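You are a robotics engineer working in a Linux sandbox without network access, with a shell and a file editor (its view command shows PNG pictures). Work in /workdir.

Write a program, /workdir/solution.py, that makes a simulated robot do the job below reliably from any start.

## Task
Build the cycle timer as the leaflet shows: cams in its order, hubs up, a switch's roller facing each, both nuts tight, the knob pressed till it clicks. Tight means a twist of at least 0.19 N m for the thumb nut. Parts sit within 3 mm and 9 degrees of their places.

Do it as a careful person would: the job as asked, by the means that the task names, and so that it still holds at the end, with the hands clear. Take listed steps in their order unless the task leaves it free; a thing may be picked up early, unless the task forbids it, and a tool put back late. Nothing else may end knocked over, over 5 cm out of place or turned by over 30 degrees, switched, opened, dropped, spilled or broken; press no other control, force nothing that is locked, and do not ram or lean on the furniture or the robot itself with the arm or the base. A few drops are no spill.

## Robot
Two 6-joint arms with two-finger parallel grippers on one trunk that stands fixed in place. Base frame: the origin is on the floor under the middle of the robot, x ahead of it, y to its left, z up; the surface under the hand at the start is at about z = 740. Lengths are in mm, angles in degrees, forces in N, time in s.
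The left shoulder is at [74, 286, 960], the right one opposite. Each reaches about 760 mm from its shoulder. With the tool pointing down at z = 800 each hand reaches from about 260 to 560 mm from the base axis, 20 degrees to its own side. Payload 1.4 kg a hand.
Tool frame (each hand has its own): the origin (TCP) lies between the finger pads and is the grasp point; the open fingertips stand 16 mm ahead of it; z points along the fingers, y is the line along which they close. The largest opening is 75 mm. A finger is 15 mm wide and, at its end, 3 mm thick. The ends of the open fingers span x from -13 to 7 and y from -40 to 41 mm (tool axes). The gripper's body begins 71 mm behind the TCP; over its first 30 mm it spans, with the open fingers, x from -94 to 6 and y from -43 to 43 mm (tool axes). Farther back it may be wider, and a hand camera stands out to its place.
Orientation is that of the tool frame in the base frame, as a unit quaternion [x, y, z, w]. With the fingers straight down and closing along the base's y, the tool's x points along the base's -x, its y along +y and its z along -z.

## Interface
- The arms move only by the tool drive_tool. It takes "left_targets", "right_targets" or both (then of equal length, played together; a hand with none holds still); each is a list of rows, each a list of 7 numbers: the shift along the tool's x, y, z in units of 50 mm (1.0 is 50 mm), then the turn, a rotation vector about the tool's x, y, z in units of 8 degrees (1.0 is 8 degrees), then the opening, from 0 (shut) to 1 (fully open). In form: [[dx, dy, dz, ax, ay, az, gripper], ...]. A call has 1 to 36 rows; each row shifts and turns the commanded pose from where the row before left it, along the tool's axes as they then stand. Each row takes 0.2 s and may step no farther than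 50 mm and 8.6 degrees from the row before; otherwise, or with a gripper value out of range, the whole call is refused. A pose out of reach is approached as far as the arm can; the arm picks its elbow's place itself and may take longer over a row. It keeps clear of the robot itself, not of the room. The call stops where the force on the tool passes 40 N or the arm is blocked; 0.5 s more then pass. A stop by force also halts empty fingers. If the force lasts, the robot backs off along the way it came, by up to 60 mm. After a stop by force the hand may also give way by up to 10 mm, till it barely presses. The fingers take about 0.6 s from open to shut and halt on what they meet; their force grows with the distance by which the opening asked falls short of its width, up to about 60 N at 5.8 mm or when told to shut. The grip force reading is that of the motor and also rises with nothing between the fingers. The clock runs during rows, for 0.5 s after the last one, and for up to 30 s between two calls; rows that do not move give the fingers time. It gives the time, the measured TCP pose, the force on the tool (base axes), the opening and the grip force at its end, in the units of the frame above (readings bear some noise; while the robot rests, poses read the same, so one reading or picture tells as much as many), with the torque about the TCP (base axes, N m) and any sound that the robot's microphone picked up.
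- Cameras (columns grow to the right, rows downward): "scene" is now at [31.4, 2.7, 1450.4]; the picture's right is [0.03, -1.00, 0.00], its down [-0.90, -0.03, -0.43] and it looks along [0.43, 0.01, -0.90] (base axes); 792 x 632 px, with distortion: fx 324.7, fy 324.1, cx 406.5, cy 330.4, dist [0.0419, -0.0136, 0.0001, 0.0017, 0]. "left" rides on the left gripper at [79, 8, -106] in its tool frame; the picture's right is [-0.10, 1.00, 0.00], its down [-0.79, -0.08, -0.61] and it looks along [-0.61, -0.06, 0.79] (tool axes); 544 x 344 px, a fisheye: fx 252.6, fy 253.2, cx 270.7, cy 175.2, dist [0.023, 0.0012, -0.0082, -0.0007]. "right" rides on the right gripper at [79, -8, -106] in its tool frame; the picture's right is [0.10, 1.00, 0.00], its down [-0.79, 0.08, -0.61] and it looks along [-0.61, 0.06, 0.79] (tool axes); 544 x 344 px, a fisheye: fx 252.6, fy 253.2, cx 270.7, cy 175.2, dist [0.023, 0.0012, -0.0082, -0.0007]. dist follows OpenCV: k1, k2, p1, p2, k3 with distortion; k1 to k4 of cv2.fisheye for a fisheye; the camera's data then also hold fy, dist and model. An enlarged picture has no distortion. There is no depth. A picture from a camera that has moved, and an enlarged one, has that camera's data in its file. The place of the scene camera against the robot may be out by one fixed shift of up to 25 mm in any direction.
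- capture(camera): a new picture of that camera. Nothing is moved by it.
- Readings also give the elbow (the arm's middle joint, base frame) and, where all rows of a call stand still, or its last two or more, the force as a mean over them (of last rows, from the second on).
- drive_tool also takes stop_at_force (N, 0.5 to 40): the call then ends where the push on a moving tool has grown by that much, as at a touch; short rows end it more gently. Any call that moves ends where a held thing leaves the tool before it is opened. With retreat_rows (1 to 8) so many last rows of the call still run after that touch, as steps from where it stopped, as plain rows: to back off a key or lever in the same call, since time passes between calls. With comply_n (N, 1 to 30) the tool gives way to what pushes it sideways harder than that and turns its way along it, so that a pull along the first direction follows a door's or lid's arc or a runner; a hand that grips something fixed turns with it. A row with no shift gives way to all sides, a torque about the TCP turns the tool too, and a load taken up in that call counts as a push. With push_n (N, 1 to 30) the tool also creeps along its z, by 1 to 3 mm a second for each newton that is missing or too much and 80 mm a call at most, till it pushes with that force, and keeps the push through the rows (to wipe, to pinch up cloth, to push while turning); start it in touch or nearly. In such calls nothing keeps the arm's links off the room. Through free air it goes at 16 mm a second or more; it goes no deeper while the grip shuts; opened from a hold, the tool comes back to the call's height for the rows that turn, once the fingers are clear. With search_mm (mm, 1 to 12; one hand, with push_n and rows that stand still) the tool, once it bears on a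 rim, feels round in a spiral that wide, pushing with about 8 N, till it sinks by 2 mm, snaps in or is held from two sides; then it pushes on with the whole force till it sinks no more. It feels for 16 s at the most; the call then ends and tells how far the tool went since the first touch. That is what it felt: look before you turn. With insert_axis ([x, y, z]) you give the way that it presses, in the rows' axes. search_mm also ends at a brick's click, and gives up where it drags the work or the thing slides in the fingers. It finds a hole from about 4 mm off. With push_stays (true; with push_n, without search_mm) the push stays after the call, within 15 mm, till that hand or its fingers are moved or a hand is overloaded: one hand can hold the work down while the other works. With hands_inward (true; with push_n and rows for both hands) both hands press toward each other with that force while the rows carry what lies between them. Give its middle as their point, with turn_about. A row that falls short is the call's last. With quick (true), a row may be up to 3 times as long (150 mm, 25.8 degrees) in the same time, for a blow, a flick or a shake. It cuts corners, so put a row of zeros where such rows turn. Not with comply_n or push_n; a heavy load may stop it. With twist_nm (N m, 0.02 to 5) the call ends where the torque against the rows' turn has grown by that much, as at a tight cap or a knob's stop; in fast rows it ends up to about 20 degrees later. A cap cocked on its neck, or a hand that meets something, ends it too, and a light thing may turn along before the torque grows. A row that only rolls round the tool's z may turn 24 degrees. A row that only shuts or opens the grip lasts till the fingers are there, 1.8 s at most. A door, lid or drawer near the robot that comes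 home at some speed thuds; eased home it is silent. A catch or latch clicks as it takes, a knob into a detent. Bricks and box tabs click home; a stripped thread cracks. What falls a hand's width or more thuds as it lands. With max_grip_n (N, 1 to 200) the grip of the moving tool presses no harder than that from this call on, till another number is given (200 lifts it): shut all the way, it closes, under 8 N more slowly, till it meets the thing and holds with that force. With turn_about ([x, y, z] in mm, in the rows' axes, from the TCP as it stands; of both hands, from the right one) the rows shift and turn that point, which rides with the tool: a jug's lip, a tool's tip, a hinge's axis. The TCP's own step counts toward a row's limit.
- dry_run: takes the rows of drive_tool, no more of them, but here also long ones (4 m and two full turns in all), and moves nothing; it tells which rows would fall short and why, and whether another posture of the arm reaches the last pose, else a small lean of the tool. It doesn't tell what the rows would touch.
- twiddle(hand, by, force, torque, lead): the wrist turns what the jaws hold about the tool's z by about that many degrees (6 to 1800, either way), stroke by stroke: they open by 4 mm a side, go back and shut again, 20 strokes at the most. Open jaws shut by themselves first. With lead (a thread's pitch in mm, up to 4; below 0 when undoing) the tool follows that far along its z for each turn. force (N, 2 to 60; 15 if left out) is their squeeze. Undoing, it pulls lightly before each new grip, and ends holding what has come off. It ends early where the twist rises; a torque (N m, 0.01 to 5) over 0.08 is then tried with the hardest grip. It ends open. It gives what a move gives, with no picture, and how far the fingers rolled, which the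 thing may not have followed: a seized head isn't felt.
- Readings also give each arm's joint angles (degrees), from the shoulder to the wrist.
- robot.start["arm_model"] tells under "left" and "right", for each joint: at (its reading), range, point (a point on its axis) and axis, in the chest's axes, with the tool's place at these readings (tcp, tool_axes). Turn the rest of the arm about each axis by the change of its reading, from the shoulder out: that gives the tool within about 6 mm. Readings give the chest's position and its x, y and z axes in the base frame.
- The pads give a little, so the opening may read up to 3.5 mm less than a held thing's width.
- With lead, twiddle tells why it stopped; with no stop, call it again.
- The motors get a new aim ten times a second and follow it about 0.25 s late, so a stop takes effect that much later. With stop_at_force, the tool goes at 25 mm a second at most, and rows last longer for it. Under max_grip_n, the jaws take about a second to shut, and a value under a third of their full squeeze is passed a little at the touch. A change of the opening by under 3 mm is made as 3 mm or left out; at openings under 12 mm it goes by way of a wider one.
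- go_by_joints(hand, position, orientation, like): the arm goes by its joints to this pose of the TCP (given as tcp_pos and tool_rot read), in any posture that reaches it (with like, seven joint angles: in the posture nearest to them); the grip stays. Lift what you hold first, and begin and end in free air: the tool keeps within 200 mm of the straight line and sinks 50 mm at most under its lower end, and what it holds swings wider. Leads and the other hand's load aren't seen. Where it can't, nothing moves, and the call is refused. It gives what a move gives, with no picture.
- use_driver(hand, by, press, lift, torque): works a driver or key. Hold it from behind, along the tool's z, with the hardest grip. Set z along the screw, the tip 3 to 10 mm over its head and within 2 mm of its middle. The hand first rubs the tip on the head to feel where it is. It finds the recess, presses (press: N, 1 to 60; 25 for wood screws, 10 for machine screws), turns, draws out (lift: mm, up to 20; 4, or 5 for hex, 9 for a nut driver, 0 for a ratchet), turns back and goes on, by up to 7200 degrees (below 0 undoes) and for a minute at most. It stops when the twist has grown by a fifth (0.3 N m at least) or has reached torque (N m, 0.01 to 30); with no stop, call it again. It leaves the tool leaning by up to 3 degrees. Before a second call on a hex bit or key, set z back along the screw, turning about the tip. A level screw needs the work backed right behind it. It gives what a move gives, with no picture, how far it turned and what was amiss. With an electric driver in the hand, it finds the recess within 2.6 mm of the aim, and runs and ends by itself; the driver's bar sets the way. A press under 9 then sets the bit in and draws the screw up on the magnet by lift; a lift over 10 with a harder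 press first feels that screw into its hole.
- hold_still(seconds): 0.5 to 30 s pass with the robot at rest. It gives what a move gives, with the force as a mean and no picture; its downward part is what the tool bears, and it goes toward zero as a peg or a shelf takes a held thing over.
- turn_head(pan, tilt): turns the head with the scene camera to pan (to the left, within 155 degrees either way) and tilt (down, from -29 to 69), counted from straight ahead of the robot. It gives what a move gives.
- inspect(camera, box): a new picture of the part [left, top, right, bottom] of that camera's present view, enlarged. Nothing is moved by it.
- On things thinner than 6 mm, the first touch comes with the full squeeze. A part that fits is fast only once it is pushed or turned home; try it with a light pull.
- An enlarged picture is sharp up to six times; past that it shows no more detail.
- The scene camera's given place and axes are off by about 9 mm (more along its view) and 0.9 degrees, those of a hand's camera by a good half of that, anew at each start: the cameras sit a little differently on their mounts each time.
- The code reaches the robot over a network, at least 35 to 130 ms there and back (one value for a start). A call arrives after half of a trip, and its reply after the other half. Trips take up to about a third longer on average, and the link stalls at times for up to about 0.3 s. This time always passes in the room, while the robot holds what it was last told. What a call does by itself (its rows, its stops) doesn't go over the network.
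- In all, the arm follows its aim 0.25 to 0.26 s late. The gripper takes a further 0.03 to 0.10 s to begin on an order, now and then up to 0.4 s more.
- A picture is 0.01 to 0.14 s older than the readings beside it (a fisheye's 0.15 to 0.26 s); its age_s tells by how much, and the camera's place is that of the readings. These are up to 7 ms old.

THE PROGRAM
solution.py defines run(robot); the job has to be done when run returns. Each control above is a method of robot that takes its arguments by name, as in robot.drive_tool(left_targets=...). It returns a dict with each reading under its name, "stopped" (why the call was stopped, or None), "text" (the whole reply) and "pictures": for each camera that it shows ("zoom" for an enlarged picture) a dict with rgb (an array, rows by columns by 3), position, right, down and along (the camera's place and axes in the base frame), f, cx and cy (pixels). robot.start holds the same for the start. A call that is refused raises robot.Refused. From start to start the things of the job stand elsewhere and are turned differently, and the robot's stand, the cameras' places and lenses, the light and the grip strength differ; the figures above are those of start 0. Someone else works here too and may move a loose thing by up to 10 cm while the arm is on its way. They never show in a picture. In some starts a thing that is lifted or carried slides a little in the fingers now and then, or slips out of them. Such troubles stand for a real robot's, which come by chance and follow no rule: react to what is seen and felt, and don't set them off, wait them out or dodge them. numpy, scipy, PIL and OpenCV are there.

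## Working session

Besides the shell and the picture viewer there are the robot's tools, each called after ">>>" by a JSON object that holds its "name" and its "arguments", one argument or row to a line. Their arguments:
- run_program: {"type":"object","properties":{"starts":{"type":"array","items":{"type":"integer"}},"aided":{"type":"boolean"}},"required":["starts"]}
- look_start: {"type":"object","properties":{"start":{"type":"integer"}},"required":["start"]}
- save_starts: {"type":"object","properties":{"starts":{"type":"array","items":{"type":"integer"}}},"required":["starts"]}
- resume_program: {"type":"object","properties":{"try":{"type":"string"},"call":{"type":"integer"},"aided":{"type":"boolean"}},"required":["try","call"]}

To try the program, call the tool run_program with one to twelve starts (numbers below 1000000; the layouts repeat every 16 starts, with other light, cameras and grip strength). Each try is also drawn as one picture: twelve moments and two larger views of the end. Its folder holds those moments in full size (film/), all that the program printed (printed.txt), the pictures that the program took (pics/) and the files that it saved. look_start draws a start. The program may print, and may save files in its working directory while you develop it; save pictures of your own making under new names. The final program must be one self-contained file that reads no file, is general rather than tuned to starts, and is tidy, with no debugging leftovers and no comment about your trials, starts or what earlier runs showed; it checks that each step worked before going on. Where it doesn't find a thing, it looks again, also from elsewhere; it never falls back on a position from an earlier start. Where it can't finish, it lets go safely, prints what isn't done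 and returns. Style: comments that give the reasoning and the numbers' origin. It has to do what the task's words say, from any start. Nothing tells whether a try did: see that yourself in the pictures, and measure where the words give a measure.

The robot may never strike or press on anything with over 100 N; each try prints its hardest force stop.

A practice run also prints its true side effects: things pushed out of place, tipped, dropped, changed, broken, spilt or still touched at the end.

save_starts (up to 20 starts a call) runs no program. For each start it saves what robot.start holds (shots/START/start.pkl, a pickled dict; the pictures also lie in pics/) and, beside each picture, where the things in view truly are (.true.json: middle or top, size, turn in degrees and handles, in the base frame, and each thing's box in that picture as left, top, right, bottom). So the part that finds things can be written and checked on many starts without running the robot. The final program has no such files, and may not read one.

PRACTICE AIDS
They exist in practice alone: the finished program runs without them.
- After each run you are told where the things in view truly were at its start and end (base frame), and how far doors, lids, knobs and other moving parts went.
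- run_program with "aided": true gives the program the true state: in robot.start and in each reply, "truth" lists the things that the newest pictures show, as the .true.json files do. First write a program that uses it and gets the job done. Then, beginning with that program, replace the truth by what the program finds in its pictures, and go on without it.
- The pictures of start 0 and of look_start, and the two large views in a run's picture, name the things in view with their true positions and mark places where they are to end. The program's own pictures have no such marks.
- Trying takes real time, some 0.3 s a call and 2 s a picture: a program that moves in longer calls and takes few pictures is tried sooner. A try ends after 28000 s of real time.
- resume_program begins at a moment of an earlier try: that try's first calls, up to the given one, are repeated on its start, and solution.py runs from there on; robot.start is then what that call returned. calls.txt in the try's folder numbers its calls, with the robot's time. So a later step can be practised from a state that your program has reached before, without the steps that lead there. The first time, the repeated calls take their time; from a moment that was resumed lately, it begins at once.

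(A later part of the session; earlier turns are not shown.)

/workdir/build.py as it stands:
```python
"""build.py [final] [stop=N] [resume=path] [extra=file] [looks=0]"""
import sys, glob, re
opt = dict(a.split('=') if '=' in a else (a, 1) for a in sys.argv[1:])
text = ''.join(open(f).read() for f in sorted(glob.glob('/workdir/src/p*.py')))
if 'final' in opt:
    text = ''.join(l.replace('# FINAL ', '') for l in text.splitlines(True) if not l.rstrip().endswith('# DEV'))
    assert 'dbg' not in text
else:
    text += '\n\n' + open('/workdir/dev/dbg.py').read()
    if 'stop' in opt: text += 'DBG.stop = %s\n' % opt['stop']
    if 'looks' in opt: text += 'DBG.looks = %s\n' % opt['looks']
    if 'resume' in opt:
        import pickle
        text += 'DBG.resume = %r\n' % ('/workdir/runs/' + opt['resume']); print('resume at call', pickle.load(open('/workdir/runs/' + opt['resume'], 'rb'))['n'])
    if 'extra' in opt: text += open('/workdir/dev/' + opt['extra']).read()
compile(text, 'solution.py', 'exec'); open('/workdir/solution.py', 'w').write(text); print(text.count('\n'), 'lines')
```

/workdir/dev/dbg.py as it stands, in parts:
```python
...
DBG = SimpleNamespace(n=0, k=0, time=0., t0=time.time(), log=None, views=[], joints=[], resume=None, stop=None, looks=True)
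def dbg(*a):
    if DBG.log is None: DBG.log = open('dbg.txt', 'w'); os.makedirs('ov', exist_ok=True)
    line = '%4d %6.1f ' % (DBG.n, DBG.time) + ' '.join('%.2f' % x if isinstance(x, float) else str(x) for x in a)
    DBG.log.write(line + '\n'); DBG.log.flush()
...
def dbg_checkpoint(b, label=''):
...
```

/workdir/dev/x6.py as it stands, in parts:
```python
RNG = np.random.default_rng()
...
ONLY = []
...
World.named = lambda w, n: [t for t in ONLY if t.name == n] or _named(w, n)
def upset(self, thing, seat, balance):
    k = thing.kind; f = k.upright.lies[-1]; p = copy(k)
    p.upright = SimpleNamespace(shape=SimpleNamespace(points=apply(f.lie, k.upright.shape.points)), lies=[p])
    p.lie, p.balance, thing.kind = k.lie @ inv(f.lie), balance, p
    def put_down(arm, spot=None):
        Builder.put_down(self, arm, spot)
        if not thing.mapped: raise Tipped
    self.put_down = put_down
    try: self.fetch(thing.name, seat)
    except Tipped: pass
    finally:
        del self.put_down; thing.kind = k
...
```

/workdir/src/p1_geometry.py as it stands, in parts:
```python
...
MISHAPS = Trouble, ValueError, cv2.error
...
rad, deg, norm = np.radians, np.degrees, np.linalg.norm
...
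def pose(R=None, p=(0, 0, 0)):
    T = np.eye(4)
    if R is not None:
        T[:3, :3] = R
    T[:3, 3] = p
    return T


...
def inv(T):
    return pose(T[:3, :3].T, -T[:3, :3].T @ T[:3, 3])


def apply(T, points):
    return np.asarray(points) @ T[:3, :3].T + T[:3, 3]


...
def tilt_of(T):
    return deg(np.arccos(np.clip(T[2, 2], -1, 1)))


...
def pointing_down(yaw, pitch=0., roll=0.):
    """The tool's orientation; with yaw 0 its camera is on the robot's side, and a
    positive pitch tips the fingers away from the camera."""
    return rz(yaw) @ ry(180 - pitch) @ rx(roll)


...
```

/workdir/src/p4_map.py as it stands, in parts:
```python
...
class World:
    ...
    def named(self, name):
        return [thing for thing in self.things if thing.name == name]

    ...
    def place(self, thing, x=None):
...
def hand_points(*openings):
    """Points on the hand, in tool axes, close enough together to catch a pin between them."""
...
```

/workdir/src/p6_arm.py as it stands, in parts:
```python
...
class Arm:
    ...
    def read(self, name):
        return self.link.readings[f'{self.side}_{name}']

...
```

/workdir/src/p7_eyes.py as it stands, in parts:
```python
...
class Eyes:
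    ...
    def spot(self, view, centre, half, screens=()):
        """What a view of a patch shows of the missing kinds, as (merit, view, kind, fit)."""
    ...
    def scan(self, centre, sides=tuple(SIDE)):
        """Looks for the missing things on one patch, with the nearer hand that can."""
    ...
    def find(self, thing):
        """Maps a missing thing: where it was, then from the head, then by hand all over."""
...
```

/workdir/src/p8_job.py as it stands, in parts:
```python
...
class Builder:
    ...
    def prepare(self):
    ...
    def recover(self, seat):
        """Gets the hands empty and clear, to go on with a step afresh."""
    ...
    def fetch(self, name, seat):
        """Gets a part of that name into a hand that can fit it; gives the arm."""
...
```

```bash
cd /workdir/dev; python3 - <<'E'
s=open('x6.py').read()
head=s[:s.index('def upset')]
open('x7.py','w').write(head+'''
MODE = SimpleNamespace(end=1, real=None)
def tipping(kind, held):
    part, hand = apply(held @ kind.lie, kind.upright.shape.points), hand_points(0)
    margins = np.where(hand[:, 2] < -20, 10, .5)
    options = [(np.inf, None)]
    for pitch in range(-84, 85, 2):
        R = pointing_down(0, pitch)
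        tilt, drop = tilt_of(pose(R) @ held @ kind.lie), (margins - hand @ R[2]).max() + (part @ R[2]).min()
        if tilt < kind.balance and (pose(R) @ held @ MODE.real)[2, 0] * MODE.end < 0:
            height = max(drop, 0) - (part @ R[2]).min()
            options.append((2 * max(drop, 0) + .2 * tilt, pose(R, (0, 0, height)) @ held))
    return min(options, key=lambda option: option[0])
def upset(self, thing, seat, balance):
    k = thing.kind; f = [l for l in k.upright.lies if l is not k][0]; p = copy(k); MODE.real = k.lie
    p.upright = SimpleNamespace(shape=SimpleNamespace(points=apply(f.lie, k.upright.shape.points)), lies=[p])
    p.lie, p.balance, thing.kind = k.lie @ inv(f.lie), balance, p
    def put_down(arm, spot=None):
        Builder.put_down(self, arm, spot)
        if not thing.mapped: raise Tipped
    self.put_down = put_down
    try: self.fetch(thing.name, seat)
    except Tipped: pass
    finally:
        del self.put_down; thing.kind = k
def true_tilt(self, thing):
    at = self.world.place(thing)[:2, 3]
    c = sorted((norm(np.array(t['centre'][:2]) - at), t['tilt']) for t in DBG.truth if t['name'] == 'micro switch')
    return c[0][1] if c and c[0][0] < 30 else None
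def build(self):
    self.prepare(); dbg_checkpoint(self)
    seat = dict(self.steps[::-1])['switch']; w = self.world
    thing = min([t for t in w.named('switch') if t.mapped], key=lambda t: norm(w.place(t)[:2, 3] - (330, -200))); ONLY[:] = [thing]
    modes = list(product((1, -1), (60, 69, 78))) + [(1, 83), (1, 74)]
    before = 0
    for i in RNG.permutation(len(modes)):
        if DBG.time > 480: break
        MODE.end, balance = modes[i]
        try:
            was = tilt_of(thing.kind.lie); upset(self, thing, seat, balance); spot = thing.last_seen
            self.eyes.scan(spot[:2, 3])
            if not thing.mapped: dbg('FLIP', modes[i], 'LOST', [(t['centre'], t['tilt']) for t in DBG.truth if t['name'] == 'micro switch'], spot[:3, 3]); break
            after = true_tilt(self, thing)
            dbg('FLIP', modes[i], 'height %.0f' % (spot[2, 3] - w.table), 'truth', before, after, 'judged', round(was), round(tilt_of(thing.kind.lie)), 'moved %.0f' % norm((w.place(thing) - spot)[:2, 3])); before = after
        except MISHAPS as t:
            dbg('TROUBLE', modes[i], t, '' if isinstance(t, Trouble) else traceback.format_exc()[-500:]); self.recover(seat)
            if not thing.mapped: self.eyes.find(thing)
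    self.steps = []
Builder.build = build
''')
E
cd ..; python3 build.py looks=0 extra=x7.py; cat dev/dbg.py | head -60
```

```text
2814 lines
# ---- development helpers
import os, pickle, time, traceback
np.set_printoptions(precision=2, suppress=True, linewidth=200)
DBG = SimpleNamespace(n=0, k=0, time=0., t0=time.time(), log=None, views=[], joints=[], resume=None, stop=None, looks=True)
def dbg(*a):
    if DBG.log is None: DBG.log = open('dbg.txt', 'w'); os.makedirs('ov', exist_ok=True)
    line = '%4d %6.1f ' % (DBG.n, DBG.time) + ' '.join('%.2f' % x if isinstance(x, float) else str(x) for x in a)
    DBG.log.write(line + '\n'); DBG.log.flush()
def dbg_call(control, arguments, reply):
    DBG.k += bool(reply.get('pictures')); DBG.n += 1; DBG.time = reply.get('time', DBG.time)
    if reply.get('stopped'): dbg('STOPPED', control, reply['stopped'], '|', reply['text'][:300].replace('\n', ' '))
    for l in reply.get('text', '').split('\n'):
        if any(w in l for w in ('sound', 'short', 'heard', 'click', 'thud', 'crack')): dbg('TEXT', control, l[:300])
def dbg_fit(name, view, shape, fit, screens=(), *more):
    dbg('fit', name, 'score %.2f n %d' % (fit.score, fit.count), *more)
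    im = view.rgb.copy()
    P = visible_edges(shape, fit.T, view, screens)[0]
    if len(P):
        for u, v in view.pixels(apply(fit.T, P)): cv2.circle(im, (int(u * 16), int(v * 16)), 10, (255, 0, 255), -1, cv2.LINE_AA, 4)
    cv2.imwrite('ov/%04d_%s.jpg' % (DBG.n, name.replace(' ', '_')), im[:, :, ::-1])
    DBG.views.append(dict(n=DBG.n, k=DBG.k, name=name, T=fit.T, score=fit.score, camera=view.camera, q=view.q, width=view.width, lens={k: v for k, v in view.lens.items() if k != 'rgb'}))
def dbg_joints(arm):
    DBG.joints.append(np.r_[DBG.n, SIDE[arm.side], arm.q, arm.aim - arm.q, arm.read('force'), arm.read('ft_torque')])
def dbg_look(b, arm):
    if DBG.looks:
        view = arm.look(apply(arm.tool, level(arc(55, count=8), 10)))
        cv2.imwrite('ov/%04d_look.jpg' % DBG.n, view.rgb[:, :, ::-1])
def dbg_checkpoint(b, label=''):
    w = b.world; things = [w.leaflet] + w.things
    dbg('==== STEP', 17 - len(b.steps), b.steps[0][0], label, 'real %.0f cpu %.0f' % (time.time() - DBG.t0, time.process_time()))
    st = dict(n=DBG.n, w={k: v for k, v in vars(w).items() if k not in ('things', 'leaflet', 'frame', 'platform')},
              things=[{k: v for k, v in vars(t).items() if k != 'kind'} for t in things],
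              arms={s: {k: (things.index(v) if k == 'load' and v else v) for k, v in vars(a).items() if k not in ('link', 'world')} for s, a in b.arms.items()},
              cams=[n for n, _ in b.steps if n.endswith(' cam')], left=len(b.steps), readings={k: v for k, v in b.link.readings.items() if k not in ('pictures', 'truth')})
    pickle.dump(st, open('ck%02d%s.pkl' % (17 - len(b.steps), label), 'wb'))
    if DBG.stop is not None and 17 - len(b.steps) >= DBG.stop and not label: raise Trouble('dev stop')
def dbg_start(robot):
    if not DBG.resume: return robot.start
    st = pickle.load(open(DBG.resume, 'rb'))
    return {**st['readings'], 'pictures': {s: st['arms'][s]['lens'] for s in SIDE}}
def dbg_restore(b):
    if not DBG.resume: return None
    st = pickle.load(open(DBG.resume, 'rb')); w = b.world; things = [w.leaflet] + w.things; DBG.n = st['n']
    vars(w).update(st['w'])
    for t, d in zip(things, st['things']): vars(t).update(d)
    for s, d in st['arms'].items():
        vars(b.arms[s]).update(d)
        if d['load']: b.arms[s].load = things[d['load']]
    if w.named('top plate')[0].seat is not None: w.frame.kind = CLOSED_FRAME
    b.steps = seats_in_order(['blue cam'] * (5 - len(st['cams'])) + st['cams'])[-st['left']:]
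    return True
def dbg_end(b):
    dbg('END', 'steps left', len(b.steps or []), 'real %.0f cpu %.0f' % (time.time() - DBG.t0, time.process_time()), '')
    w = b.world; dbg('state', w.x[:11], w.x[11:22], w.x[22:29])
    np.save('joints.npy', np.array(DBG.joints))
    pickle.dump(DBG.views + [DBG.k], open('views.pkl', 'wb'))
    print('steps left', len(b.steps or []), 'sim %.0f real %.0f cpu %.0f' % (DBG.time, time.time() - DBG.t0, time.process_time()))
```

>>> {"name": "run_program", "arguments": {
  "starts": [0,1,3,4,5,6,7,8,9,10,13,15],
  "aided": true
}}

```text
start 0: the program crashed; ended at 181 s after 87 calls; force stops 0; side effects: none; picture: runs/028_start0/film.png
truly, at the start (base frame, mm): timer frame middle [448.0, 14.0, 799.0], turned 131.0 degrees; ratchet wheel middle [318.0, 16.0, 744.0], turned -158.0 degrees; switch spacer middle [571.0, -214.0, 744.0], turned 139.0 degrees; blue cam middle [278.0, 90.0, 745.0], turned -17.0 degrees; micro switch middle [483.0, -384.0, 745.0], turned 2.0 degrees; green cam middle [467.0, 185.0, 745.0], turned 134.0 degrees; micro switch middle [648.0, -400.0, 745.0], turned -89.0 degrees; yellow cam middle [196.0, 8.0, 745.0], turned -48.0 degrees; micro switch middle [483.0, -217.0, 745.0], turned -71.0 degrees; red cam middle [363.0, 112.0, 745.0], turned 26.0 degrees; micro switch middle [451.0, -298.0, 745.0], turned 66.0 degrees; white cam middle [366.0, 253.0, 745.0], turned 134.0 degrees; micro switch middle [614.0, -288.0, 745.0], turned 174.0 degrees; top plate middle [635.0, -162.0, 753.0], turned -63.0 degrees; cycle dial middle [195.0, 238.0, 744.0], turned -60.0 degrees; thumb nut middle [579.0, -22.0, 748.0], turned 22.0 degrees
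truly, at the end (base frame, mm): timer frame middle [448.0, 14.0, 799.0], turned 131.0 degrees; ratchet wheel middle [318.0, 16.0, 744.0], turned -158.0 degrees; switch spacer middle [571.0, -214.0, 744.0], turned 139.0 degrees; blue cam middle [278.0, 90.0, 745.0], turned -17.0 degrees; micro switch middle [483.0, -384.0, 745.0], turned 2.0 degrees; green cam middle [467.0, 185.0, 745.0], turned 134.0 degrees; micro switch middle [648.0, -400.0, 745.0], turned -89.0 degrees; yellow cam middle [196.0, 8.0, 745.0], turned -48.0 degrees; micro switch middle [483.0, -217.0, 745.0], turned -71.0 degrees; red cam middle [363.0, 112.0, 745.0], turned 26.0 degrees; micro switch middle [270.0, 198.0, 745.0], turned 113.0 degrees; white cam middle [366.0, 253.0, 745.0], turned 134.0 degrees; micro switch middle [614.0, -288.0, 745.0], turned 174.0 degrees; top plate middle [635.0, -162.0, 753.0], turned -63.0 degrees; cycle dial middle [195.0, 238.0, 744.0], turned -60.0 degrees; thumb nut middle [579.0, -22.0, 748.0], turned 22.0 degrees
steps left 17 sim 181 real 384 cpu 36
Traceback (most recent call last):
  File "solution.py", line 2680, in run
    builder.build()
    ~~~~~~~~~~~~~^^
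  File "solution.py", line 2805, in build
    was = tilt_of(thing.kind.lie); upset(self, thing, seat, balance); spot = thing.last_seen
                                   ~~~~~^^^^^^^^^^^^^^^^^^^^^^^^^^^^
  File "solution.py", line 2787, in upset
    try: self.fetch(thing.name, seat)
         ~~~~~~~~~~^^^^^^^^^^^^^^^^^^
  File "solution.py", line 2379, in fetch
    seen = self.hover(arm, thing, grasp.T) if was_calibrated else None
           ~~~~~~~~~~^^^^^^^^^^^^^^^^^^^^^
  File "solution.py", line 2390, in hover
    seen = (self.eyes.measure_fallen if thing.has_fallen else self.eyes.measure)(arm, thing)
  File "solution.py", line 2758, in measure_fallen
    at = self.world.place(thing)[:2, 3]; seen = _mf(self, arm, thing)
                                                ~~~^^^^^^^^^^^^^^^^^^
  File "solution.py", line 2151, in measure_fallen
    fit = recognise_fallen(kind, expected, view, 18., screens)
  File "solution.py", line 872, in recognise_fallen
    if kind.repeats and not kind.upright.repeats:       # a round part on its side: which end is which?
                            ^^^^^^^^^^^^^^^^^^^^
AttributeError: 'types.SimpleNamespace' object has no attribute 'repeats'

start 1: the program crashed; ended at 156 s after 79 calls; force stops 0; side effects: none; picture: runs/028_start1/film.png
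truly, at the start (base frame, mm): timer frame middle [456.0, 196.0, 799.0], turned -179.0 degrees; ratchet wheel middle [299.0, 306.0, 744.0], turned -43.0 degrees; switch spacer middle [302.0, 186.0, 744.0], turned -39.0 degrees; blue cam middle [530.0, 443.0, 745.0], turned -15.0 degrees; micro switch middle [465.0, -183.0, 745.0], turned -3.0 degrees; green cam middle [507.0, 31.0, 745.0], turned -60.0 degrees; micro switch middle [315.0, -242.0, 745.0], turned -28.0 degrees; yellow cam middle [429.0, 405.0, 745.0], turned -96.0 degrees; micro switch middle [322.0, -143.0, 745.0], turned 10.0 degrees; red cam middle [384.0, 308.0, 745.0], turned 65.0 degrees; micro switch middle [381.0, -77.0, 745.0], turned 134.0 degrees; white cam middle [539.0, 322.0, 745.0], turned 51.0 degrees; micro switch middle [401.0, 25.0, 745.0], turned -44.0 degrees; top plate middle [588.0, -55.0, 753.0], turned -82.0 degrees; cycle dial middle [363.0, 473.0, 744.0], turned -91.0 degrees; thumb nut middle [606.0, 77.0, 748.0], turned -70.0 degrees
truly, at the end (base frame, mm): timer frame middle [456.0, 196.0, 799.0], turned -179.0 degrees; ratchet wheel middle [299.0, 306.0, 744.0], turned -43.0 degrees; switch spacer middle [302.0, 186.0, 744.0], turned -39.0 degrees; blue cam middle [530.0, 443.0, 745.0], turned -15.0 degrees; micro switch middle [465.0, -183.0, 745.0], turned -3.0 degrees; green cam middle [507.0, 31.0, 745.0], turned -60.0 degrees; micro switch middle [315.0, -242.0, 745.0], turned -28.0 degrees; yellow cam middle [429.0, 405.0, 745.0], turned -96.0 degrees; micro switch middle [506.0, -102.0, 745.0], turned 71.0 degrees; red cam middle [384.0, 308.0, 745.0], turned 65.0 degrees; micro switch middle [381.0, -77.0, 745.0], turned 134.0 degrees; white cam middle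 [539.0, 322.0, 745.0], turned 51.0 degrees; micro switch middle [401.0, 25.0, 745.0], turned -44.0 degrees; top plate middle [588.0, -55.0, 753.0], turned -82.0 degrees; cycle dial middle [363.0, 473.0, 744.0], turned -91.0 degrees; thumb nut middle [606.0, 77.0, 748.0], turned -70.0 degrees
steps left 17 sim 156 real 340 cpu 32
Traceback (most recent call last):
  File "solution.py", line 2680, in run
    builder.build()
    ~~~~~~~~~~~~~^^
  File "solution.py", line 2805, in build
    was = tilt_of(thing.kind.lie); upset(self, thing, seat, balance); spot = thing.last_seen
                                   ~~~~~^^^^^^^^^^^^^^^^^^^^^^^^^^^^
  File "solution.py", line 2787, in upset
    try: self.fetch(thing.name, seat)
         ~~~~~~~~~~^^^^^^^^^^^^^^^^^^
  File "solution.py", line 2379, in fetch
    seen = self.hover(arm, thing, grasp.T) if was_calibrated else None
           ~~~~~~~~~~^^^^^^^^^^^^^^^^^^^^^
  File "solution.py", line 2390, in hover
    seen = (self.eyes.measure_fallen if thing.has_fallen else self.eyes.measure)(arm, thing)
  File "solution.py", line 2758, in measure_fallen
    at = self.world.place(thing)[:2, 3]; seen = _mf(self, arm, thing)
                                                ~~~^^^^^^^^^^^^^^^^^^
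  File "solution.py", line 2151, in measure_fallen
    fit = recognise_fallen(kind, expected, view, 18., screens)
  File "solution.py", line 872, in recognise_fallen
    if kind.repeats and not kind.upright.repeats:       # a round part on its side: which end is which?
                            ^^^^^^^^^^^^^^^^^^^^
AttributeError: 'types.SimpleNamespace' object has no attribute 'repeats'

start 3: the program crashed; ended at 170 s after 86 calls; force stops 0; side effects: none; picture: runs/028_start3/film.png
truly, at the start (base frame, mm): timer frame middle [429.0, 178.0, 799.0], turned -68.0 degrees; ratchet wheel middle [277.0, 286.0, 744.0], turned -37.0 degrees; switch spacer middle [278.0, 184.0, 744.0], turned -61.0 degrees; blue cam middle [550.0, 257.0, 745.0], turned -129.0 degrees; micro switch middle [563.0, -141.0, 745.0], turned 6.0 degrees; green cam middle [548.0, 400.0, 745.0], turned 6.0 degrees; micro switch middle [503.0, -60.0, 745.0], turned -82.0 degrees; yellow cam middle [317.0, 370.0, 745.0], turned -89.0 degrees; micro switch middle [537.0, 177.0, 745.0], turned 54.0 degrees; red cam middle [404.0, 323.0, 745.0], turned 35.0 degrees; micro switch middle [312.0, -141.0, 745.0], turned 178.0 degrees; white cam middle [523.0, 479.0, 745.0], turned 77.0 degrees; micro switch middle [433.0, -117.0, 745.0], turned -43.0 degrees; top plate middle [587.0, 32.0, 753.0], turned -108.0 degrees; cycle dial middle [344.0, 559.0, 744.0], turned -99.0 degrees; thumb nut middle [330.0, -45.0, 748.0], turned -175.0 degrees
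truly, at the end (base frame, mm): 
steps left 17 sim 170 real 377 cpu 37
Traceback (most recent call last):
  File "solution.py", line 2680, in run
    builder.build()
    ~~~~~~~~~~~~~^^
  File "solution.py", line 2805, in build
    was = tilt_of(thing.kind.lie); upset(self, thing, seat, balance); spot = thing.last_seen
                                   ~~~~~^^^^^^^^^^^^^^^^^^^^^^^^^^^^
  File "solution.py", line 2787, in upset
    try: self.fetch(thing.name, seat)
         ~~~~~~~~~~^^^^^^^^^^^^^^^^^^
  File "solution.py", line 2379, in fetch
    seen = self.hover(arm, thing, grasp.T) if was_calibrated else None
           ~~~~~~~~~~^^^^^^^^^^^^^^^^^^^^^
  File "solution.py", line 2390, in hover
    seen = (self.eyes.measure_fallen if thing.has_fallen else self.eyes.measure)(arm, thing)
  File "solution.py", line 2758, in measure_fallen
    at = self.world.place(thing)[:2, 3]; seen = _mf(self, arm, thing)
                                                ~~~^^^^^^^^^^^^^^^^^^
  File "solution.py", line 2151, in measure_fallen
    fit = recognise_fallen(kind, expected, view, 18., screens)
  File "solution.py", line 872, in recognise_fallen
    if kind.repeats and not kind.upright.repeats:       # a round part on its side: which end is which?
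                            ^^^^^^^^^^^^^^^^^^^^
AttributeError: 'types.SimpleNamespace' object has no attribute 'repeats'

start 4: the program crashed; ended at 105 s after 51 calls; force stops 0; side effects: none; picture: runs/028_start4/film.png
truly, at the start (base frame, mm): timer frame middle [540.0, 174.0, 799.0], turned -93.0 degrees; ratchet wheel middle [439.0, 210.0, 744.0], turned 21.0 degrees; switch spacer middle [335.0, 11.0, 744.0], turned -47.0 degrees; blue cam middle [562.0, 310.0, 745.0], turned -77.0 degrees; micro switch middle [408.0, -73.0, 745.0], turned -114.0 degrees; green cam middle [649.0, 306.0, 745.0], turned -20.0 degrees; micro switch middle [378.0, 90.0, 745.0], turned 27.0 degrees; yellow cam middle [658.0, 377.0, 745.0], turned -83.0 degrees; micro switch middle [538.0, -214.0, 745.0], turned -46.0 degrees; red cam middle [478.0, 349.0, 745.0], turned -40.0 degrees; micro switch middle [337.0, -70.0, 745.0], turned 35.0 degrees; white cam middle [642.0, 135.0, 745.0], turned 96.0 degrees; micro switch middle [478.0, -116.0, 745.0], turned 133.0 degrees; top plate middle [629.0, -40.0, 753.0], turned -89.0 degrees; cycle dial middle [370.0, 515.0, 744.0], turned -106.0 degrees; thumb nut middle [445.0, 117.0, 748.0], turned -180.0 degrees
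truly, at the end (base frame, mm): timer frame middle [540.0, 174.0, 799.0], turned -93.0 degrees; ratchet wheel middle [439.0, 210.0, 744.0], turned 21.0 degrees; switch spacer middle [402.0, 5.0, 744.0], turned -51.0 degrees; blue cam middle [562.0, 310.0, 745.0], turned -77.0 degrees; micro switch middle [408.0, -73.0, 745.0], turned -114.0 degrees; green cam middle [649.0, 306.0, 745.0], turned -20.0 degrees; micro switch middle [378.0, 90.0, 745.0], turned 27.0 degrees; yellow cam middle [658.0, 377.0, 745.0], turned -83.0 degrees; micro switch middle [538.0, -214.0, 745.0], turned -46.0 degrees; red cam middle [478.0, 349.0, 745.0], turned -40.0 degrees; micro switch middle [520.0, 16.0, 745.0], turned 44.0 degrees; white cam middle [642.0, 135.0, 745.0], turned 96.0 degrees; micro switch middle [478.0, -116.0, 745.0], turned 133.0 degrees; top plate middle [629.0, -40.0, 753.0], turned -89.0 degrees; cycle dial middle [370.0, 515.0, 744.0], turned -106.0 degrees; thumb nut middle [445.0, 117.0, 748.0], turned -180.0 degrees
steps left 17 sim 105 real 260 cpu 33
Traceback (most recent call last):
  File "solution.py", line 2680, in run
    builder.build()
    ~~~~~~~~~~~~~^^
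  File "solution.py", line 2805, in build
    was = tilt_of(thing.kind.lie); upset(self, thing, seat, balance); spot = thing.last_seen
                                   ~~~~~^^^^^^^^^^^^^^^^^^^^^^^^^^^^
  File "solution.py", line 2787, in upset
    try: self.fetch(thing.name, seat)
         ~~~~~~~~~~^^^^^^^^^^^^^^^^^^
  File "solution.py", line 2379, in fetch
    seen = self.hover(arm, thing, grasp.T) if was_calibrated else None
           ~~~~~~~~~~^^^^^^^^^^^^^^^^^^^^^
  File "solution.py", line 2390, in hover
    seen = (self.eyes.measure_fallen if thing.has_fallen else self.eyes.measure)(arm, thing)
  File "solution.py", line 2758, in measure_fallen
    at = self.world.place(thing)[:2, 3]; seen = _mf(self, arm, thing)
                                                ~~~^^^^^^^^^^^^^^^^^^
  File "solution.py", line 2151, in measure_fallen
    fit = recognise_fallen(kind, expected, view, 18., screens)
  File "solution.py", line 872, in recognise_fallen
    if kind.repeats and not kind.upright.repeats:       # a round part on its side: which end is which?
                            ^^^^^^^^^^^^^^^^^^^^
AttributeError: 'types.SimpleNamespace' object has no attribute 'repeats'

start 5: the program ran to its end; ended at 154 s after 74 calls; force stops 0; side effects: none; picture: runs/028_start5/film.png
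truly, at the start (base frame, mm): timer frame middle [467.0, 150.0, 799.0], turned -93.0 degrees; ratchet wheel middle [317.0, 209.0, 744.0], turned -92.0 degrees; switch spacer middle [395.0, -40.0, 744.0], turned -167.0 degrees; blue cam middle [332.0, 297.0, 745.0], turned -86.0 degrees; micro switch middle [366.0, 47.0, 745.0], turned 149.0 degrees; green cam middle [597.0, 302.0, 745.0], turned -93.0 degrees; micro switch middle [501.0, -235.0, 745.0], turned 121.0 degrees; yellow cam middle [434.0, 444.0, 745.0], turned -51.0 degrees; micro switch middle [389.0, -191.0, 745.0], turned -173.0 degrees; red cam middle [613.0, 112.0, 745.0], turned -62.0 degrees; micro switch middle [260.0, -127.0, 745.0], turned -72.0 degrees; white cam middle [652.0, 385.0, 745.0], turned -83.0 degrees; micro switch middle [310.0, -55.0, 745.0], turned -70.0 degrees; top plate middle [524.0, -59.0, 753.0], turned -107.0 degrees; cycle dial middle [449.0, 529.0, 744.0], turned -85.0 degrees; thumb nut middle [608.0, 203.0, 748.0], turned 152.0 degrees
truly, at the end (base frame, mm): timer frame middle [467.0, 150.0, 799.0], turned -93.0 degrees; ratchet wheel middle [317.0, 209.0, 744.0], turned -92.0 degrees; switch spacer middle [395.0, -40.0, 744.0], turned -167.0 degrees; blue cam middle [332.0, 297.0, 745.0], turned -86.0 degrees; micro switch middle [366.0, 47.0, 745.0], turned 149.0 degrees; green cam middle [597.0, 302.0, 745.0], turned -93.0 degrees; micro switch middle [501.0, -235.0, 745.0], turned 121.0 degrees; yellow cam middle [434.0, 444.0, 745.0], turned -51.0 degrees; micro switch middle [425.0, 360.0, 758.0], turned 43.0 degrees; red cam middle [613.0, 112.0, 745.0], turned -62.0 degrees; micro switch middle [260.0, -127.0, 745.0], turned -72.0 degrees; white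 cam middle [652.0, 385.0, 745.0], turned -83.0 degrees; micro switch middle [310.0, -55.0, 745.0], turned -70.0 degrees; top plate middle [524.0, -59.0, 753.0], turned -107.0 degrees; cycle dial middle [449.0, 529.0, 744.0], turned -85.0 degrees; thumb nut middle [608.0, 203.0, 748.0], turned 152.0 degrees
The cycle timer is built.
steps left 0 sim 154 real 346 cpu 34

start 6: the program crashed; ended at 114 s after 64 calls; force stops 0; side effects: none; picture: runs/028_start6/film.png
truly, at the start (base frame, mm): timer frame middle [377.0, 137.0, 799.0], turned -85.0 degrees; ratchet wheel middle [430.0, 297.0, 744.0], turned 82.0 degrees; switch spacer middle [575.0, -140.0, 744.0], turned -37.0 degrees; blue cam middle [387.0, 424.0, 745.0], turned -51.0 degrees; micro switch middle [403.0, -12.0, 745.0], turned -61.0 degrees; green cam middle [280.0, 158.0, 745.0], turned 47.0 degrees; micro switch middle [312.0, -131.0, 745.0], turned 58.0 degrees; yellow cam middle [281.0, 249.0, 745.0], turned -86.0 degrees; micro switch middle [322.0, -42.0, 745.0], turned -160.0 degrees; red cam middle [536.0, 157.0, 745.0], turned 137.0 degrees; micro switch middle [236.0, -105.0, 745.0], turned -74.0 degrees; white cam middle [472.0, 386.0, 745.0], turned -68.0 degrees; micro switch middle [365.0, -266.0, 745.0], turned 45.0 degrees; top plate middle [479.0, -39.0, 753.0], turned -81.0 degrees; cycle dial middle [357.0, 516.0, 744.0], turned -128.0 degrees; thumb nut middle [472.0, 135.0, 748.0], turned -97.0 degrees
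truly, at the end (base frame, mm): 
steps left 17 sim 114 real 257 cpu 29
Traceback (most recent call last):
  File "solution.py", line 2680, in run
    builder.build()
    ~~~~~~~~~~~~~^^
  File "solution.py", line 2805, in build
    was = tilt_of(thing.kind.lie); upset(self, thing, seat, balance); spot = thing.last_seen
                                   ~~~~~^^^^^^^^^^^^^^^^^^^^^^^^^^^^
  File "solution.py", line 2787, in upset
    try: self.fetch(thing.name, seat)
         ~~~~~~~~~~^^^^^^^^^^^^^^^^^^
  File "solution.py", line 2379, in fetch
    seen = self.hover(arm, thing, grasp.T) if was_calibrated else None
           ~~~~~~~~~~^^^^^^^^^^^^^^^^^^^^^
  File "solution.py", line 2390, in hover
    seen = (self.eyes.measure_fallen if thing.has_fallen else self.eyes.measure)(arm, thing)
  File "solution.py", line 2758, in measure_fallen
    at = self.world.place(thing)[:2, 3]; seen = _mf(self, arm, thing)
                                                ~~~^^^^^^^^^^^^^^^^^^
  File "solution.py", line 2151, in measure_fallen
    fit = recognise_fallen(kind, expected, view, 18., screens)
  File "solution.py", line 872, in recognise_fallen
    if kind.repeats and not kind.upright.repeats:       # a round part on its side: which end is which?
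                            ^^^^^^^^^^^^^^^^^^^^
AttributeError: 'types.SimpleNamespace' object has no attribute 'repeats'

start 7: the program crashed; ended at 107 s after 50 calls; force stops 0; side effects: none; picture: runs/028_start7/film.png
truly, at the start (base frame, mm): timer frame middle [416.0, 198.0, 799.0], turned -83.0 degrees; ratchet wheel middle [297.0, 318.0, 744.0], turned -87.0 degrees; switch spacer middle [544.0, -171.0, 744.0], turned 9.0 degrees; blue cam middle [413.0, 450.0, 745.0], turned -83.0 degrees; micro switch middle [628.0, -102.0, 745.0], turned 149.0 degrees; green cam middle [520.0, 170.0, 745.0], turned 67.0 degrees; micro switch middle [225.0, -164.0, 745.0], turned 96.0 degrees; yellow cam middle [567.0, 386.0, 745.0], turned -98.0 degrees; micro switch middle [363.0, -215.0, 745.0], turned -91.0 degrees; red cam middle [516.0, 267.0, 745.0], turned -58.0 degrees; micro switch middle [265.0, 89.0, 745.0], turned -67.0 degrees; white cam middle [437.0, 38.0, 745.0], turned -55.0 degrees; micro switch middle [428.0, -67.0, 745.0], turned 101.0 degrees; top plate middle [498.0, -74.0, 753.0], turned -89.0 degrees; cycle dial middle [498.0, 413.0, 744.0], turned -102.0 degrees; thumb nut middle [356.0, 66.0, 748.0], turned -32.0 degrees
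truly, at the end (base frame, mm): timer frame middle [416.0, 198.0, 799.0], turned -83.0 degrees; ratchet wheel middle [297.0, 318.0, 744.0], turned -87.0 degrees; switch spacer middle [544.0, -171.0, 744.0], turned 9.0 degrees; blue cam middle [413.0, 450.0, 745.0], turned -83.0 degrees; micro switch middle [628.0, -102.0, 745.0], turned 149.0 degrees; green cam middle [520.0, 170.0, 745.0], turned 67.0 degrees; micro switch middle [225.0, -164.0, 745.0], turned 96.0 degrees; yellow cam middle [567.0, 386.0, 745.0], turned -98.0 degrees; micro switch middle [339.0, -177.0, 745.0], turned -69.0 degrees; red cam middle [516.0, 267.0, 745.0], turned -58.0 degrees; micro switch middle [265.0, 89.0, 745.0], turned -67.0 degrees; white cam middle [437.0, 38.0, 745.0], turned -55.0 degrees; micro switch middle [428.0, -67.0, 745.0], turned 101.0 degrees; top plate middle [498.0, -74.0, 753.0], turned -89.0 degrees; cycle dial middle [498.0, 413.0, 744.0], turned -102.0 degrees; thumb nut middle [356.0, 66.0, 748.0], turned -32.0 degrees
steps left 17 sim 107 real 265 cpu 32
Traceback (most recent call last):
  File "solution.py", line 2680, in run
    builder.build()
    ~~~~~~~~~~~~~^^
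  File "solution.py", line 2805, in build
    was = tilt_of(thing.kind.lie); upset(self, thing, seat, balance); spot = thing.last_seen
                                   ~~~~~^^^^^^^^^^^^^^^^^^^^^^^^^^^^
  File "solution.py", line 2787, in upset
    try: self.fetch(thing.name, seat)
         ~~~~~~~~~~^^^^^^^^^^^^^^^^^^
  File "solution.py", line 2379, in fetch
    seen = self.hover(arm, thing, grasp.T) if was_calibrated else None
           ~~~~~~~~~~^^^^^^^^^^^^^^^^^^^^^
  File "solution.py", line 2390, in hover
    seen = (self.eyes.measure_fallen if thing.has_fallen else self.eyes.measure)(arm, thing)
  File "solution.py", line 2758, in measure_fallen
    at = self.world.place(thing)[:2, 3]; seen = _mf(self, arm, thing)
                                                ~~~^^^^^^^^^^^^^^^^^^
  File "solution.py", line 2151, in measure_fallen
    fit = recognise_fallen(kind, expected, view, 18., screens)
  File "solution.py", line 872, in recognise_fallen
    if kind.repeats and not kind.upright.repeats:       # a round part on its side: which end is which?
                            ^^^^^^^^^^^^^^^^^^^^
AttributeError: 'types.SimpleNamespace' object has no attribute 'repeats'

start 8: the program crashed; ended at 234 s after 110 calls; force stops 0; side effects: none; picture: runs/028_start8/film.png
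truly, at the start (base frame, mm): timer frame middle [406.0, 170.0, 799.0], turned -96.0 degrees; ratchet wheel middle [268.0, 216.0, 744.0], turned 25.0 degrees; switch spacer middle [208.0, -168.0, 744.0], turned 75.0 degrees; blue cam middle [548.0, 407.0, 745.0], turned -173.0 degrees; micro switch middle [395.0, 36.0, 745.0], turned -139.0 degrees; green cam middle [529.0, 328.0, 745.0], turned 63.0 degrees; micro switch middle [337.0, -113.0, 745.0], turned 121.0 degrees; yellow cam middle [324.0, 461.0, 745.0], turned -90.0 degrees; micro switch middle [330.0, -194.0, 745.0], turned 13.0 degrees; red cam middle [288.0, 38.0, 745.0], turned 57.0 degrees; micro switch middle [213.0, 47.0, 745.0], turned -135.0 degrees; white cam middle [523.0, 76.0, 745.0], turned -96.0 degrees; micro switch middle [399.0, -228.0, 745.0], turned -142.0 degrees; top plate middle [491.0, -59.0, 753.0], turned -96.0 degrees; cycle dial middle [451.0, 369.0, 744.0], turned -132.0 degrees; thumb nut middle [544.0, 132.0, 748.0], turned 101.0 degrees
truly, at the end (base frame, mm): timer frame middle [406.0, 170.0, 799.0], turned -96.0 degrees; ratchet wheel middle [268.0, 216.0, 744.0], turned 25.0 degrees; switch spacer middle [208.0, -168.0, 744.0], turned 75.0 degrees; blue cam middle [548.0, 407.0, 745.0], turned -173.0 degrees; micro switch middle [395.0, 36.0, 745.0], turned -139.0 degrees; green cam middle [529.0, 328.0, 745.0], turned 63.0 degrees; micro switch middle [337.0, -113.0, 745.0], turned 121.0 degrees; yellow cam middle [324.0, 461.0, 745.0], turned -90.0 degrees; micro switch middle [329.0, 281.0, 745.0], turned -139.0 degrees; red cam middle [288.0, 38.0, 745.0], turned 57.0 degrees; micro switch middle [213.0, 47.0, 745.0], turned -135.0 degrees; white cam middle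 [523.0, 76.0, 745.0], turned -96.0 degrees; micro switch middle [399.0, -228.0, 745.0], turned -142.0 degrees; top plate middle [491.0, -59.0, 753.0], turned -96.0 degrees; cycle dial middle [451.0, 369.0, 744.0], turned -132.0 degrees; thumb nut middle [544.0, 132.0, 748.0], turned 101.0 degrees
steps left 17 sim 234 real 458 cpu 42
Traceback (most recent call last):
  File "solution.py", line 2680, in run
    builder.build()
    ~~~~~~~~~~~~~^^
  File "solution.py", line 2805, in build
    was = tilt_of(thing.kind.lie); upset(self, thing, seat, balance); spot = thing.last_seen
                                   ~~~~~^^^^^^^^^^^^^^^^^^^^^^^^^^^^
  File "solution.py", line 2787, in upset
    try: self.fetch(thing.name, seat)
         ~~~~~~~~~~^^^^^^^^^^^^^^^^^^
  File "solution.py", line 2379, in fetch
    seen = self.hover(arm, thing, grasp.T) if was_calibrated else None
           ~~~~~~~~~~^^^^^^^^^^^^^^^^^^^^^
  File "solution.py", line 2390, in hover
    seen = (self.eyes.measure_fallen if thing.has_fallen else self.eyes.measure)(arm, thing)
  File "solution.py", line 2758, in measure_fallen
    at = self.world.place(thing)[:2, 3]; seen = _mf(self, arm, thing)
                                                ~~~^^^^^^^^^^^^^^^^^^
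  File "solution.py", line 2151, in measure_fallen
    fit = recognise_fallen(kind, expected, view, 18., screens)
  File "solution.py", line 872, in recognise_fallen
    if kind.repeats and not kind.upright.repeats:       # a round part on its side: which end is which?
                            ^^^^^^^^^^^^^^^^^^^^
AttributeError: 'types.SimpleNamespace' object has no attribute 'repeats'

start 9: the program crashed; ended at 137 s after 67 calls; force stops 0; side effects: none; picture: runs/028_start9/film.png
truly, at the start (base frame, mm): timer frame middle [421.0, 165.0, 799.0], turned -93.0 degrees; ratchet wheel middle [539.0, 106.0, 744.0], turned 13.0 degrees; switch spacer middle [301.0, -192.0, 744.0], turned 171.0 degrees; blue cam middle [459.0, 410.0, 745.0], turned -77.0 degrees; micro switch middle [522.0, 196.0, 745.0], turned -14.0 degrees; green cam middle [549.0, 301.0, 745.0], turned -102.0 degrees; micro switch middle [288.0, 220.0, 745.0], turned -92.0 degrees; yellow cam middle [360.0, 438.0, 745.0], turned -78.0 degrees; micro switch middle [308.0, 88.0, 745.0], turned 39.0 degrees; red cam middle [396.0, 305.0, 745.0], turned 153.0 degrees; micro switch middle [380.0, -205.0, 745.0], turned -9.0 degrees; white cam middle [468.0, 340.0, 745.0], turned 83.0 degrees; micro switch middle [567.0, -205.0, 745.0], turned -164.0 degrees; top plate middle [478.0, -85.0, 753.0], turned -132.0 degrees; cycle dial middle [334.0, 542.0, 744.0], turned -136.0 degrees; thumb nut middle [231.0, 74.0, 748.0], turned -114.0 degrees
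truly, at the end (base frame, mm): timer frame middle [421.0, 165.0, 799.0], turned -93.0 degrees; ratchet wheel middle [539.0, 106.0, 744.0], turned 13.0 degrees; switch spacer middle [301.0, -192.0, 744.0], turned 171.0 degrees; blue cam middle [459.0, 410.0, 745.0], turned -77.0 degrees; micro switch middle [522.0, 196.0, 745.0], turned -14.0 degrees; green cam middle [549.0, 301.0, 745.0], turned -102.0 degrees; micro switch middle [288.0, 220.0, 745.0], turned -92.0 degrees; yellow cam middle [360.0, 438.0, 745.0], turned -78.0 degrees; micro switch middle [308.0, 88.0, 745.0], turned 39.0 degrees; red cam middle [396.0, 305.0, 745.0], turned 153.0 degrees; micro switch middle [410.0, -106.0, 749.0], turned -69.0 degrees; white cam middle [468.0, 340.0, 745.0], turned 83.0 degrees; micro switch middle [567.0, -205.0, 745.0], turned -164.0 degrees; top plate middle [478.0, -85.0, 753.0], turned -132.0 degrees; cycle dial middle [334.0, 542.0, 744.0], turned -136.0 degrees; thumb nut middle [231.0, 74.0, 748.0], turned -114.0 degrees
steps left 17 sim 137 real 303 cpu 34
Traceback (most recent call last):
  File "solution.py", line 2680, in run
    builder.build()
    ~~~~~~~~~~~~~^^
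  File "solution.py", line 2805, in build
    was = tilt_of(thing.kind.lie); upset(self, thing, seat, balance); spot = thing.last_seen
                                   ~~~~~^^^^^^^^^^^^^^^^^^^^^^^^^^^^
  File "solution.py", line 2787, in upset
    try: self.fetch(thing.name, seat)
         ~~~~~~~~~~^^^^^^^^^^^^^^^^^^
  File "solution.py", line 2379, in fetch
    seen = self.hover(arm, thing, grasp.T) if was_calibrated else None
           ~~~~~~~~~~^^^^^^^^^^^^^^^^^^^^^
  File "solution.py", line 2390, in hover
    seen = (self.eyes.measure_fallen if thing.has_fallen else self.eyes.measure)(arm, thing)
  File "solution.py", line 2758, in measure_fallen
    at = self.world.place(thing)[:2, 3]; seen = _mf(self, arm, thing)
                                                ~~~^^^^^^^^^^^^^^^^^^
  File "solution.py", line 2151, in measure_fallen
    fit = recognise_fallen(kind, expected, view, 18., screens)
  File "solution.py", line 872, in recognise_fallen
    if kind.repeats and not kind.upright.repeats:       # a round part on its side: which end is which?
                            ^^^^^^^^^^^^^^^^^^^^
AttributeError: 'types.SimpleNamespace' object has no attribute 'repeats'

start 10: the program crashed; ended at 122 s after 65 calls; force stops 0; side effects: none; picture: runs/028_start10/film.png
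truly, at the start (base frame, mm): timer frame middle [485.0, 150.0, 799.0], turned -88.0 degrees; ratchet wheel middle [518.0, 416.0, 744.0], turned -119.0 degrees; switch spacer middle [495.0, -168.0, 744.0], turned -93.0 degrees; blue cam middle [418.0, 369.0, 745.0], turned -72.0 degrees; micro switch middle [574.0, 98.0, 745.0], turned 163.0 degrees; green cam middle [432.0, 271.0, 745.0], turned 94.0 degrees; micro switch middle [301.0, -53.0, 745.0], turned 172.0 degrees; yellow cam middle [252.0, 324.0, 745.0], turned -43.0 degrees; micro switch middle [399.0, -85.0, 745.0], turned 117.0 degrees; red cam middle [381.0, 102.0, 745.0], turned 70.0 degrees; micro switch middle [293.0, 103.0, 745.0], turned 161.0 degrees; white cam middle [390.0, 193.0, 745.0], turned -121.0 degrees; micro switch middle [348.0, -225.0, 745.0], turned -70.0 degrees; top plate middle [570.0, -53.0, 753.0], turned -60.0 degrees; cycle dial middle [309.0, 507.0, 744.0], turned -140.0 degrees; thumb nut middle [269.0, 21.0, 748.0], turned -162.0 degrees
truly, at the end (base frame, mm): timer frame middle [485.0, 150.0, 799.0], turned -88.0 degrees; ratchet wheel middle [518.0, 416.0, 744.0], turned -119.0 degrees; switch spacer middle [495.0, -168.0, 744.0], turned -93.0 degrees; blue cam middle [418.0, 369.0, 745.0], turned -72.0 degrees; micro switch middle [574.0, 98.0, 745.0], turned 163.0 degrees; green cam middle [432.0, 271.0, 745.0], turned 94.0 degrees; micro switch middle [301.0, -53.0, 745.0], turned 172.0 degrees; yellow cam middle [252.0, 324.0, 745.0], turned -43.0 degrees; micro switch middle [399.0, -85.0, 745.0], turned 117.0 degrees; red cam middle [381.0, 102.0, 745.0], turned 70.0 degrees; micro switch middle [293.0, 103.0, 745.0], turned 161.0 degrees; white cam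 middle [390.0, 193.0, 745.0], turned -121.0 degrees; micro switch middle [298.0, -182.0, 745.0], turned -29.0 degrees; top plate middle [570.0, -53.0, 753.0], turned -60.0 degrees; cycle dial middle [309.0, 507.0, 744.0], turned -140.0 degrees; thumb nut middle [269.0, 21.0, 748.0], turned -162.0 degrees
steps left 17 sim 122 real 310 cpu 33
Traceback (most recent call last):
  File "solution.py", line 2680, in run
    builder.build()
    ~~~~~~~~~~~~~^^
  File "solution.py", line 2805, in build
    was = tilt_of(thing.kind.lie); upset(self, thing, seat, balance); spot = thing.last_seen
                                   ~~~~~^^^^^^^^^^^^^^^^^^^^^^^^^^^^
  File "solution.py", line 2787, in upset
    try: self.fetch(thing.name, seat)
         ~~~~~~~~~~^^^^^^^^^^^^^^^^^^
  File "solution.py", line 2379, in fetch
    seen = self.hover(arm, thing, grasp.T) if was_calibrated else None
           ~~~~~~~~~~^^^^^^^^^^^^^^^^^^^^^
  File "solution.py", line 2390, in hover
    seen = (self.eyes.measure_fallen if thing.has_fallen else self.eyes.measure)(arm, thing)
  File "solution.py", line 2758, in measure_fallen
    at = self.world.place(thing)[:2, 3]; seen = _mf(self, arm, thing)
                                                ~~~^^^^^^^^^^^^^^^^^^
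  File "solution.py", line 2151, in measure_fallen
    fit = recognise_fallen(kind, expected, view, 18., screens)
  File "solution.py", line 872, in recognise_fallen
    if kind.repeats and not kind.upright.repeats:       # a round part on its side: which end is which?
                            ^^^^^^^^^^^^^^^^^^^^
AttributeError: 'types.SimpleNamespace' object has no attribute 'repeats'

start 13: the program crashed; ended at 149 s after 80 calls; force stops 0; side effects: none; picture: runs/028_start13/film.png
truly, at the start (base frame, mm): timer frame middle [415.0, 206.0, 799.0], turned -177.0 degrees; ratchet wheel middle [223.0, 223.0, 744.0], turned -35.0 degrees; switch spacer middle [206.0, -117.0, 744.0], turned -147.0 degrees; blue cam middle [367.0, 397.0, 745.0], turned -34.0 degrees; micro switch middle [370.0, -155.0, 745.0], turned -148.0 degrees; green cam middle [450.0, 62.0, 745.0], turned -27.0 degrees; micro switch middle [248.0, 4.0, 745.0], turned -1.0 degrees; yellow cam middle [251.0, 309.0, 745.0], turned -75.0 degrees; micro switch middle [344.0, 93.0, 745.0], turned -82.0 degrees; red cam middle [398.0, 302.0, 745.0], turned 165.0 degrees; micro switch middle [329.0, -40.0, 745.0], turned -161.0 degrees; white cam middle [273.0, 125.0, 745.0], turned -125.0 degrees; micro switch middle [338.0, -227.0, 745.0], turned -106.0 degrees; top plate middle [463.0, -63.0, 753.0], turned -95.0 degrees; cycle dial middle [424.0, 492.0, 744.0], turned -104.0 degrees; thumb nut middle [188.0, 43.0, 748.0], turned -4.0 degrees
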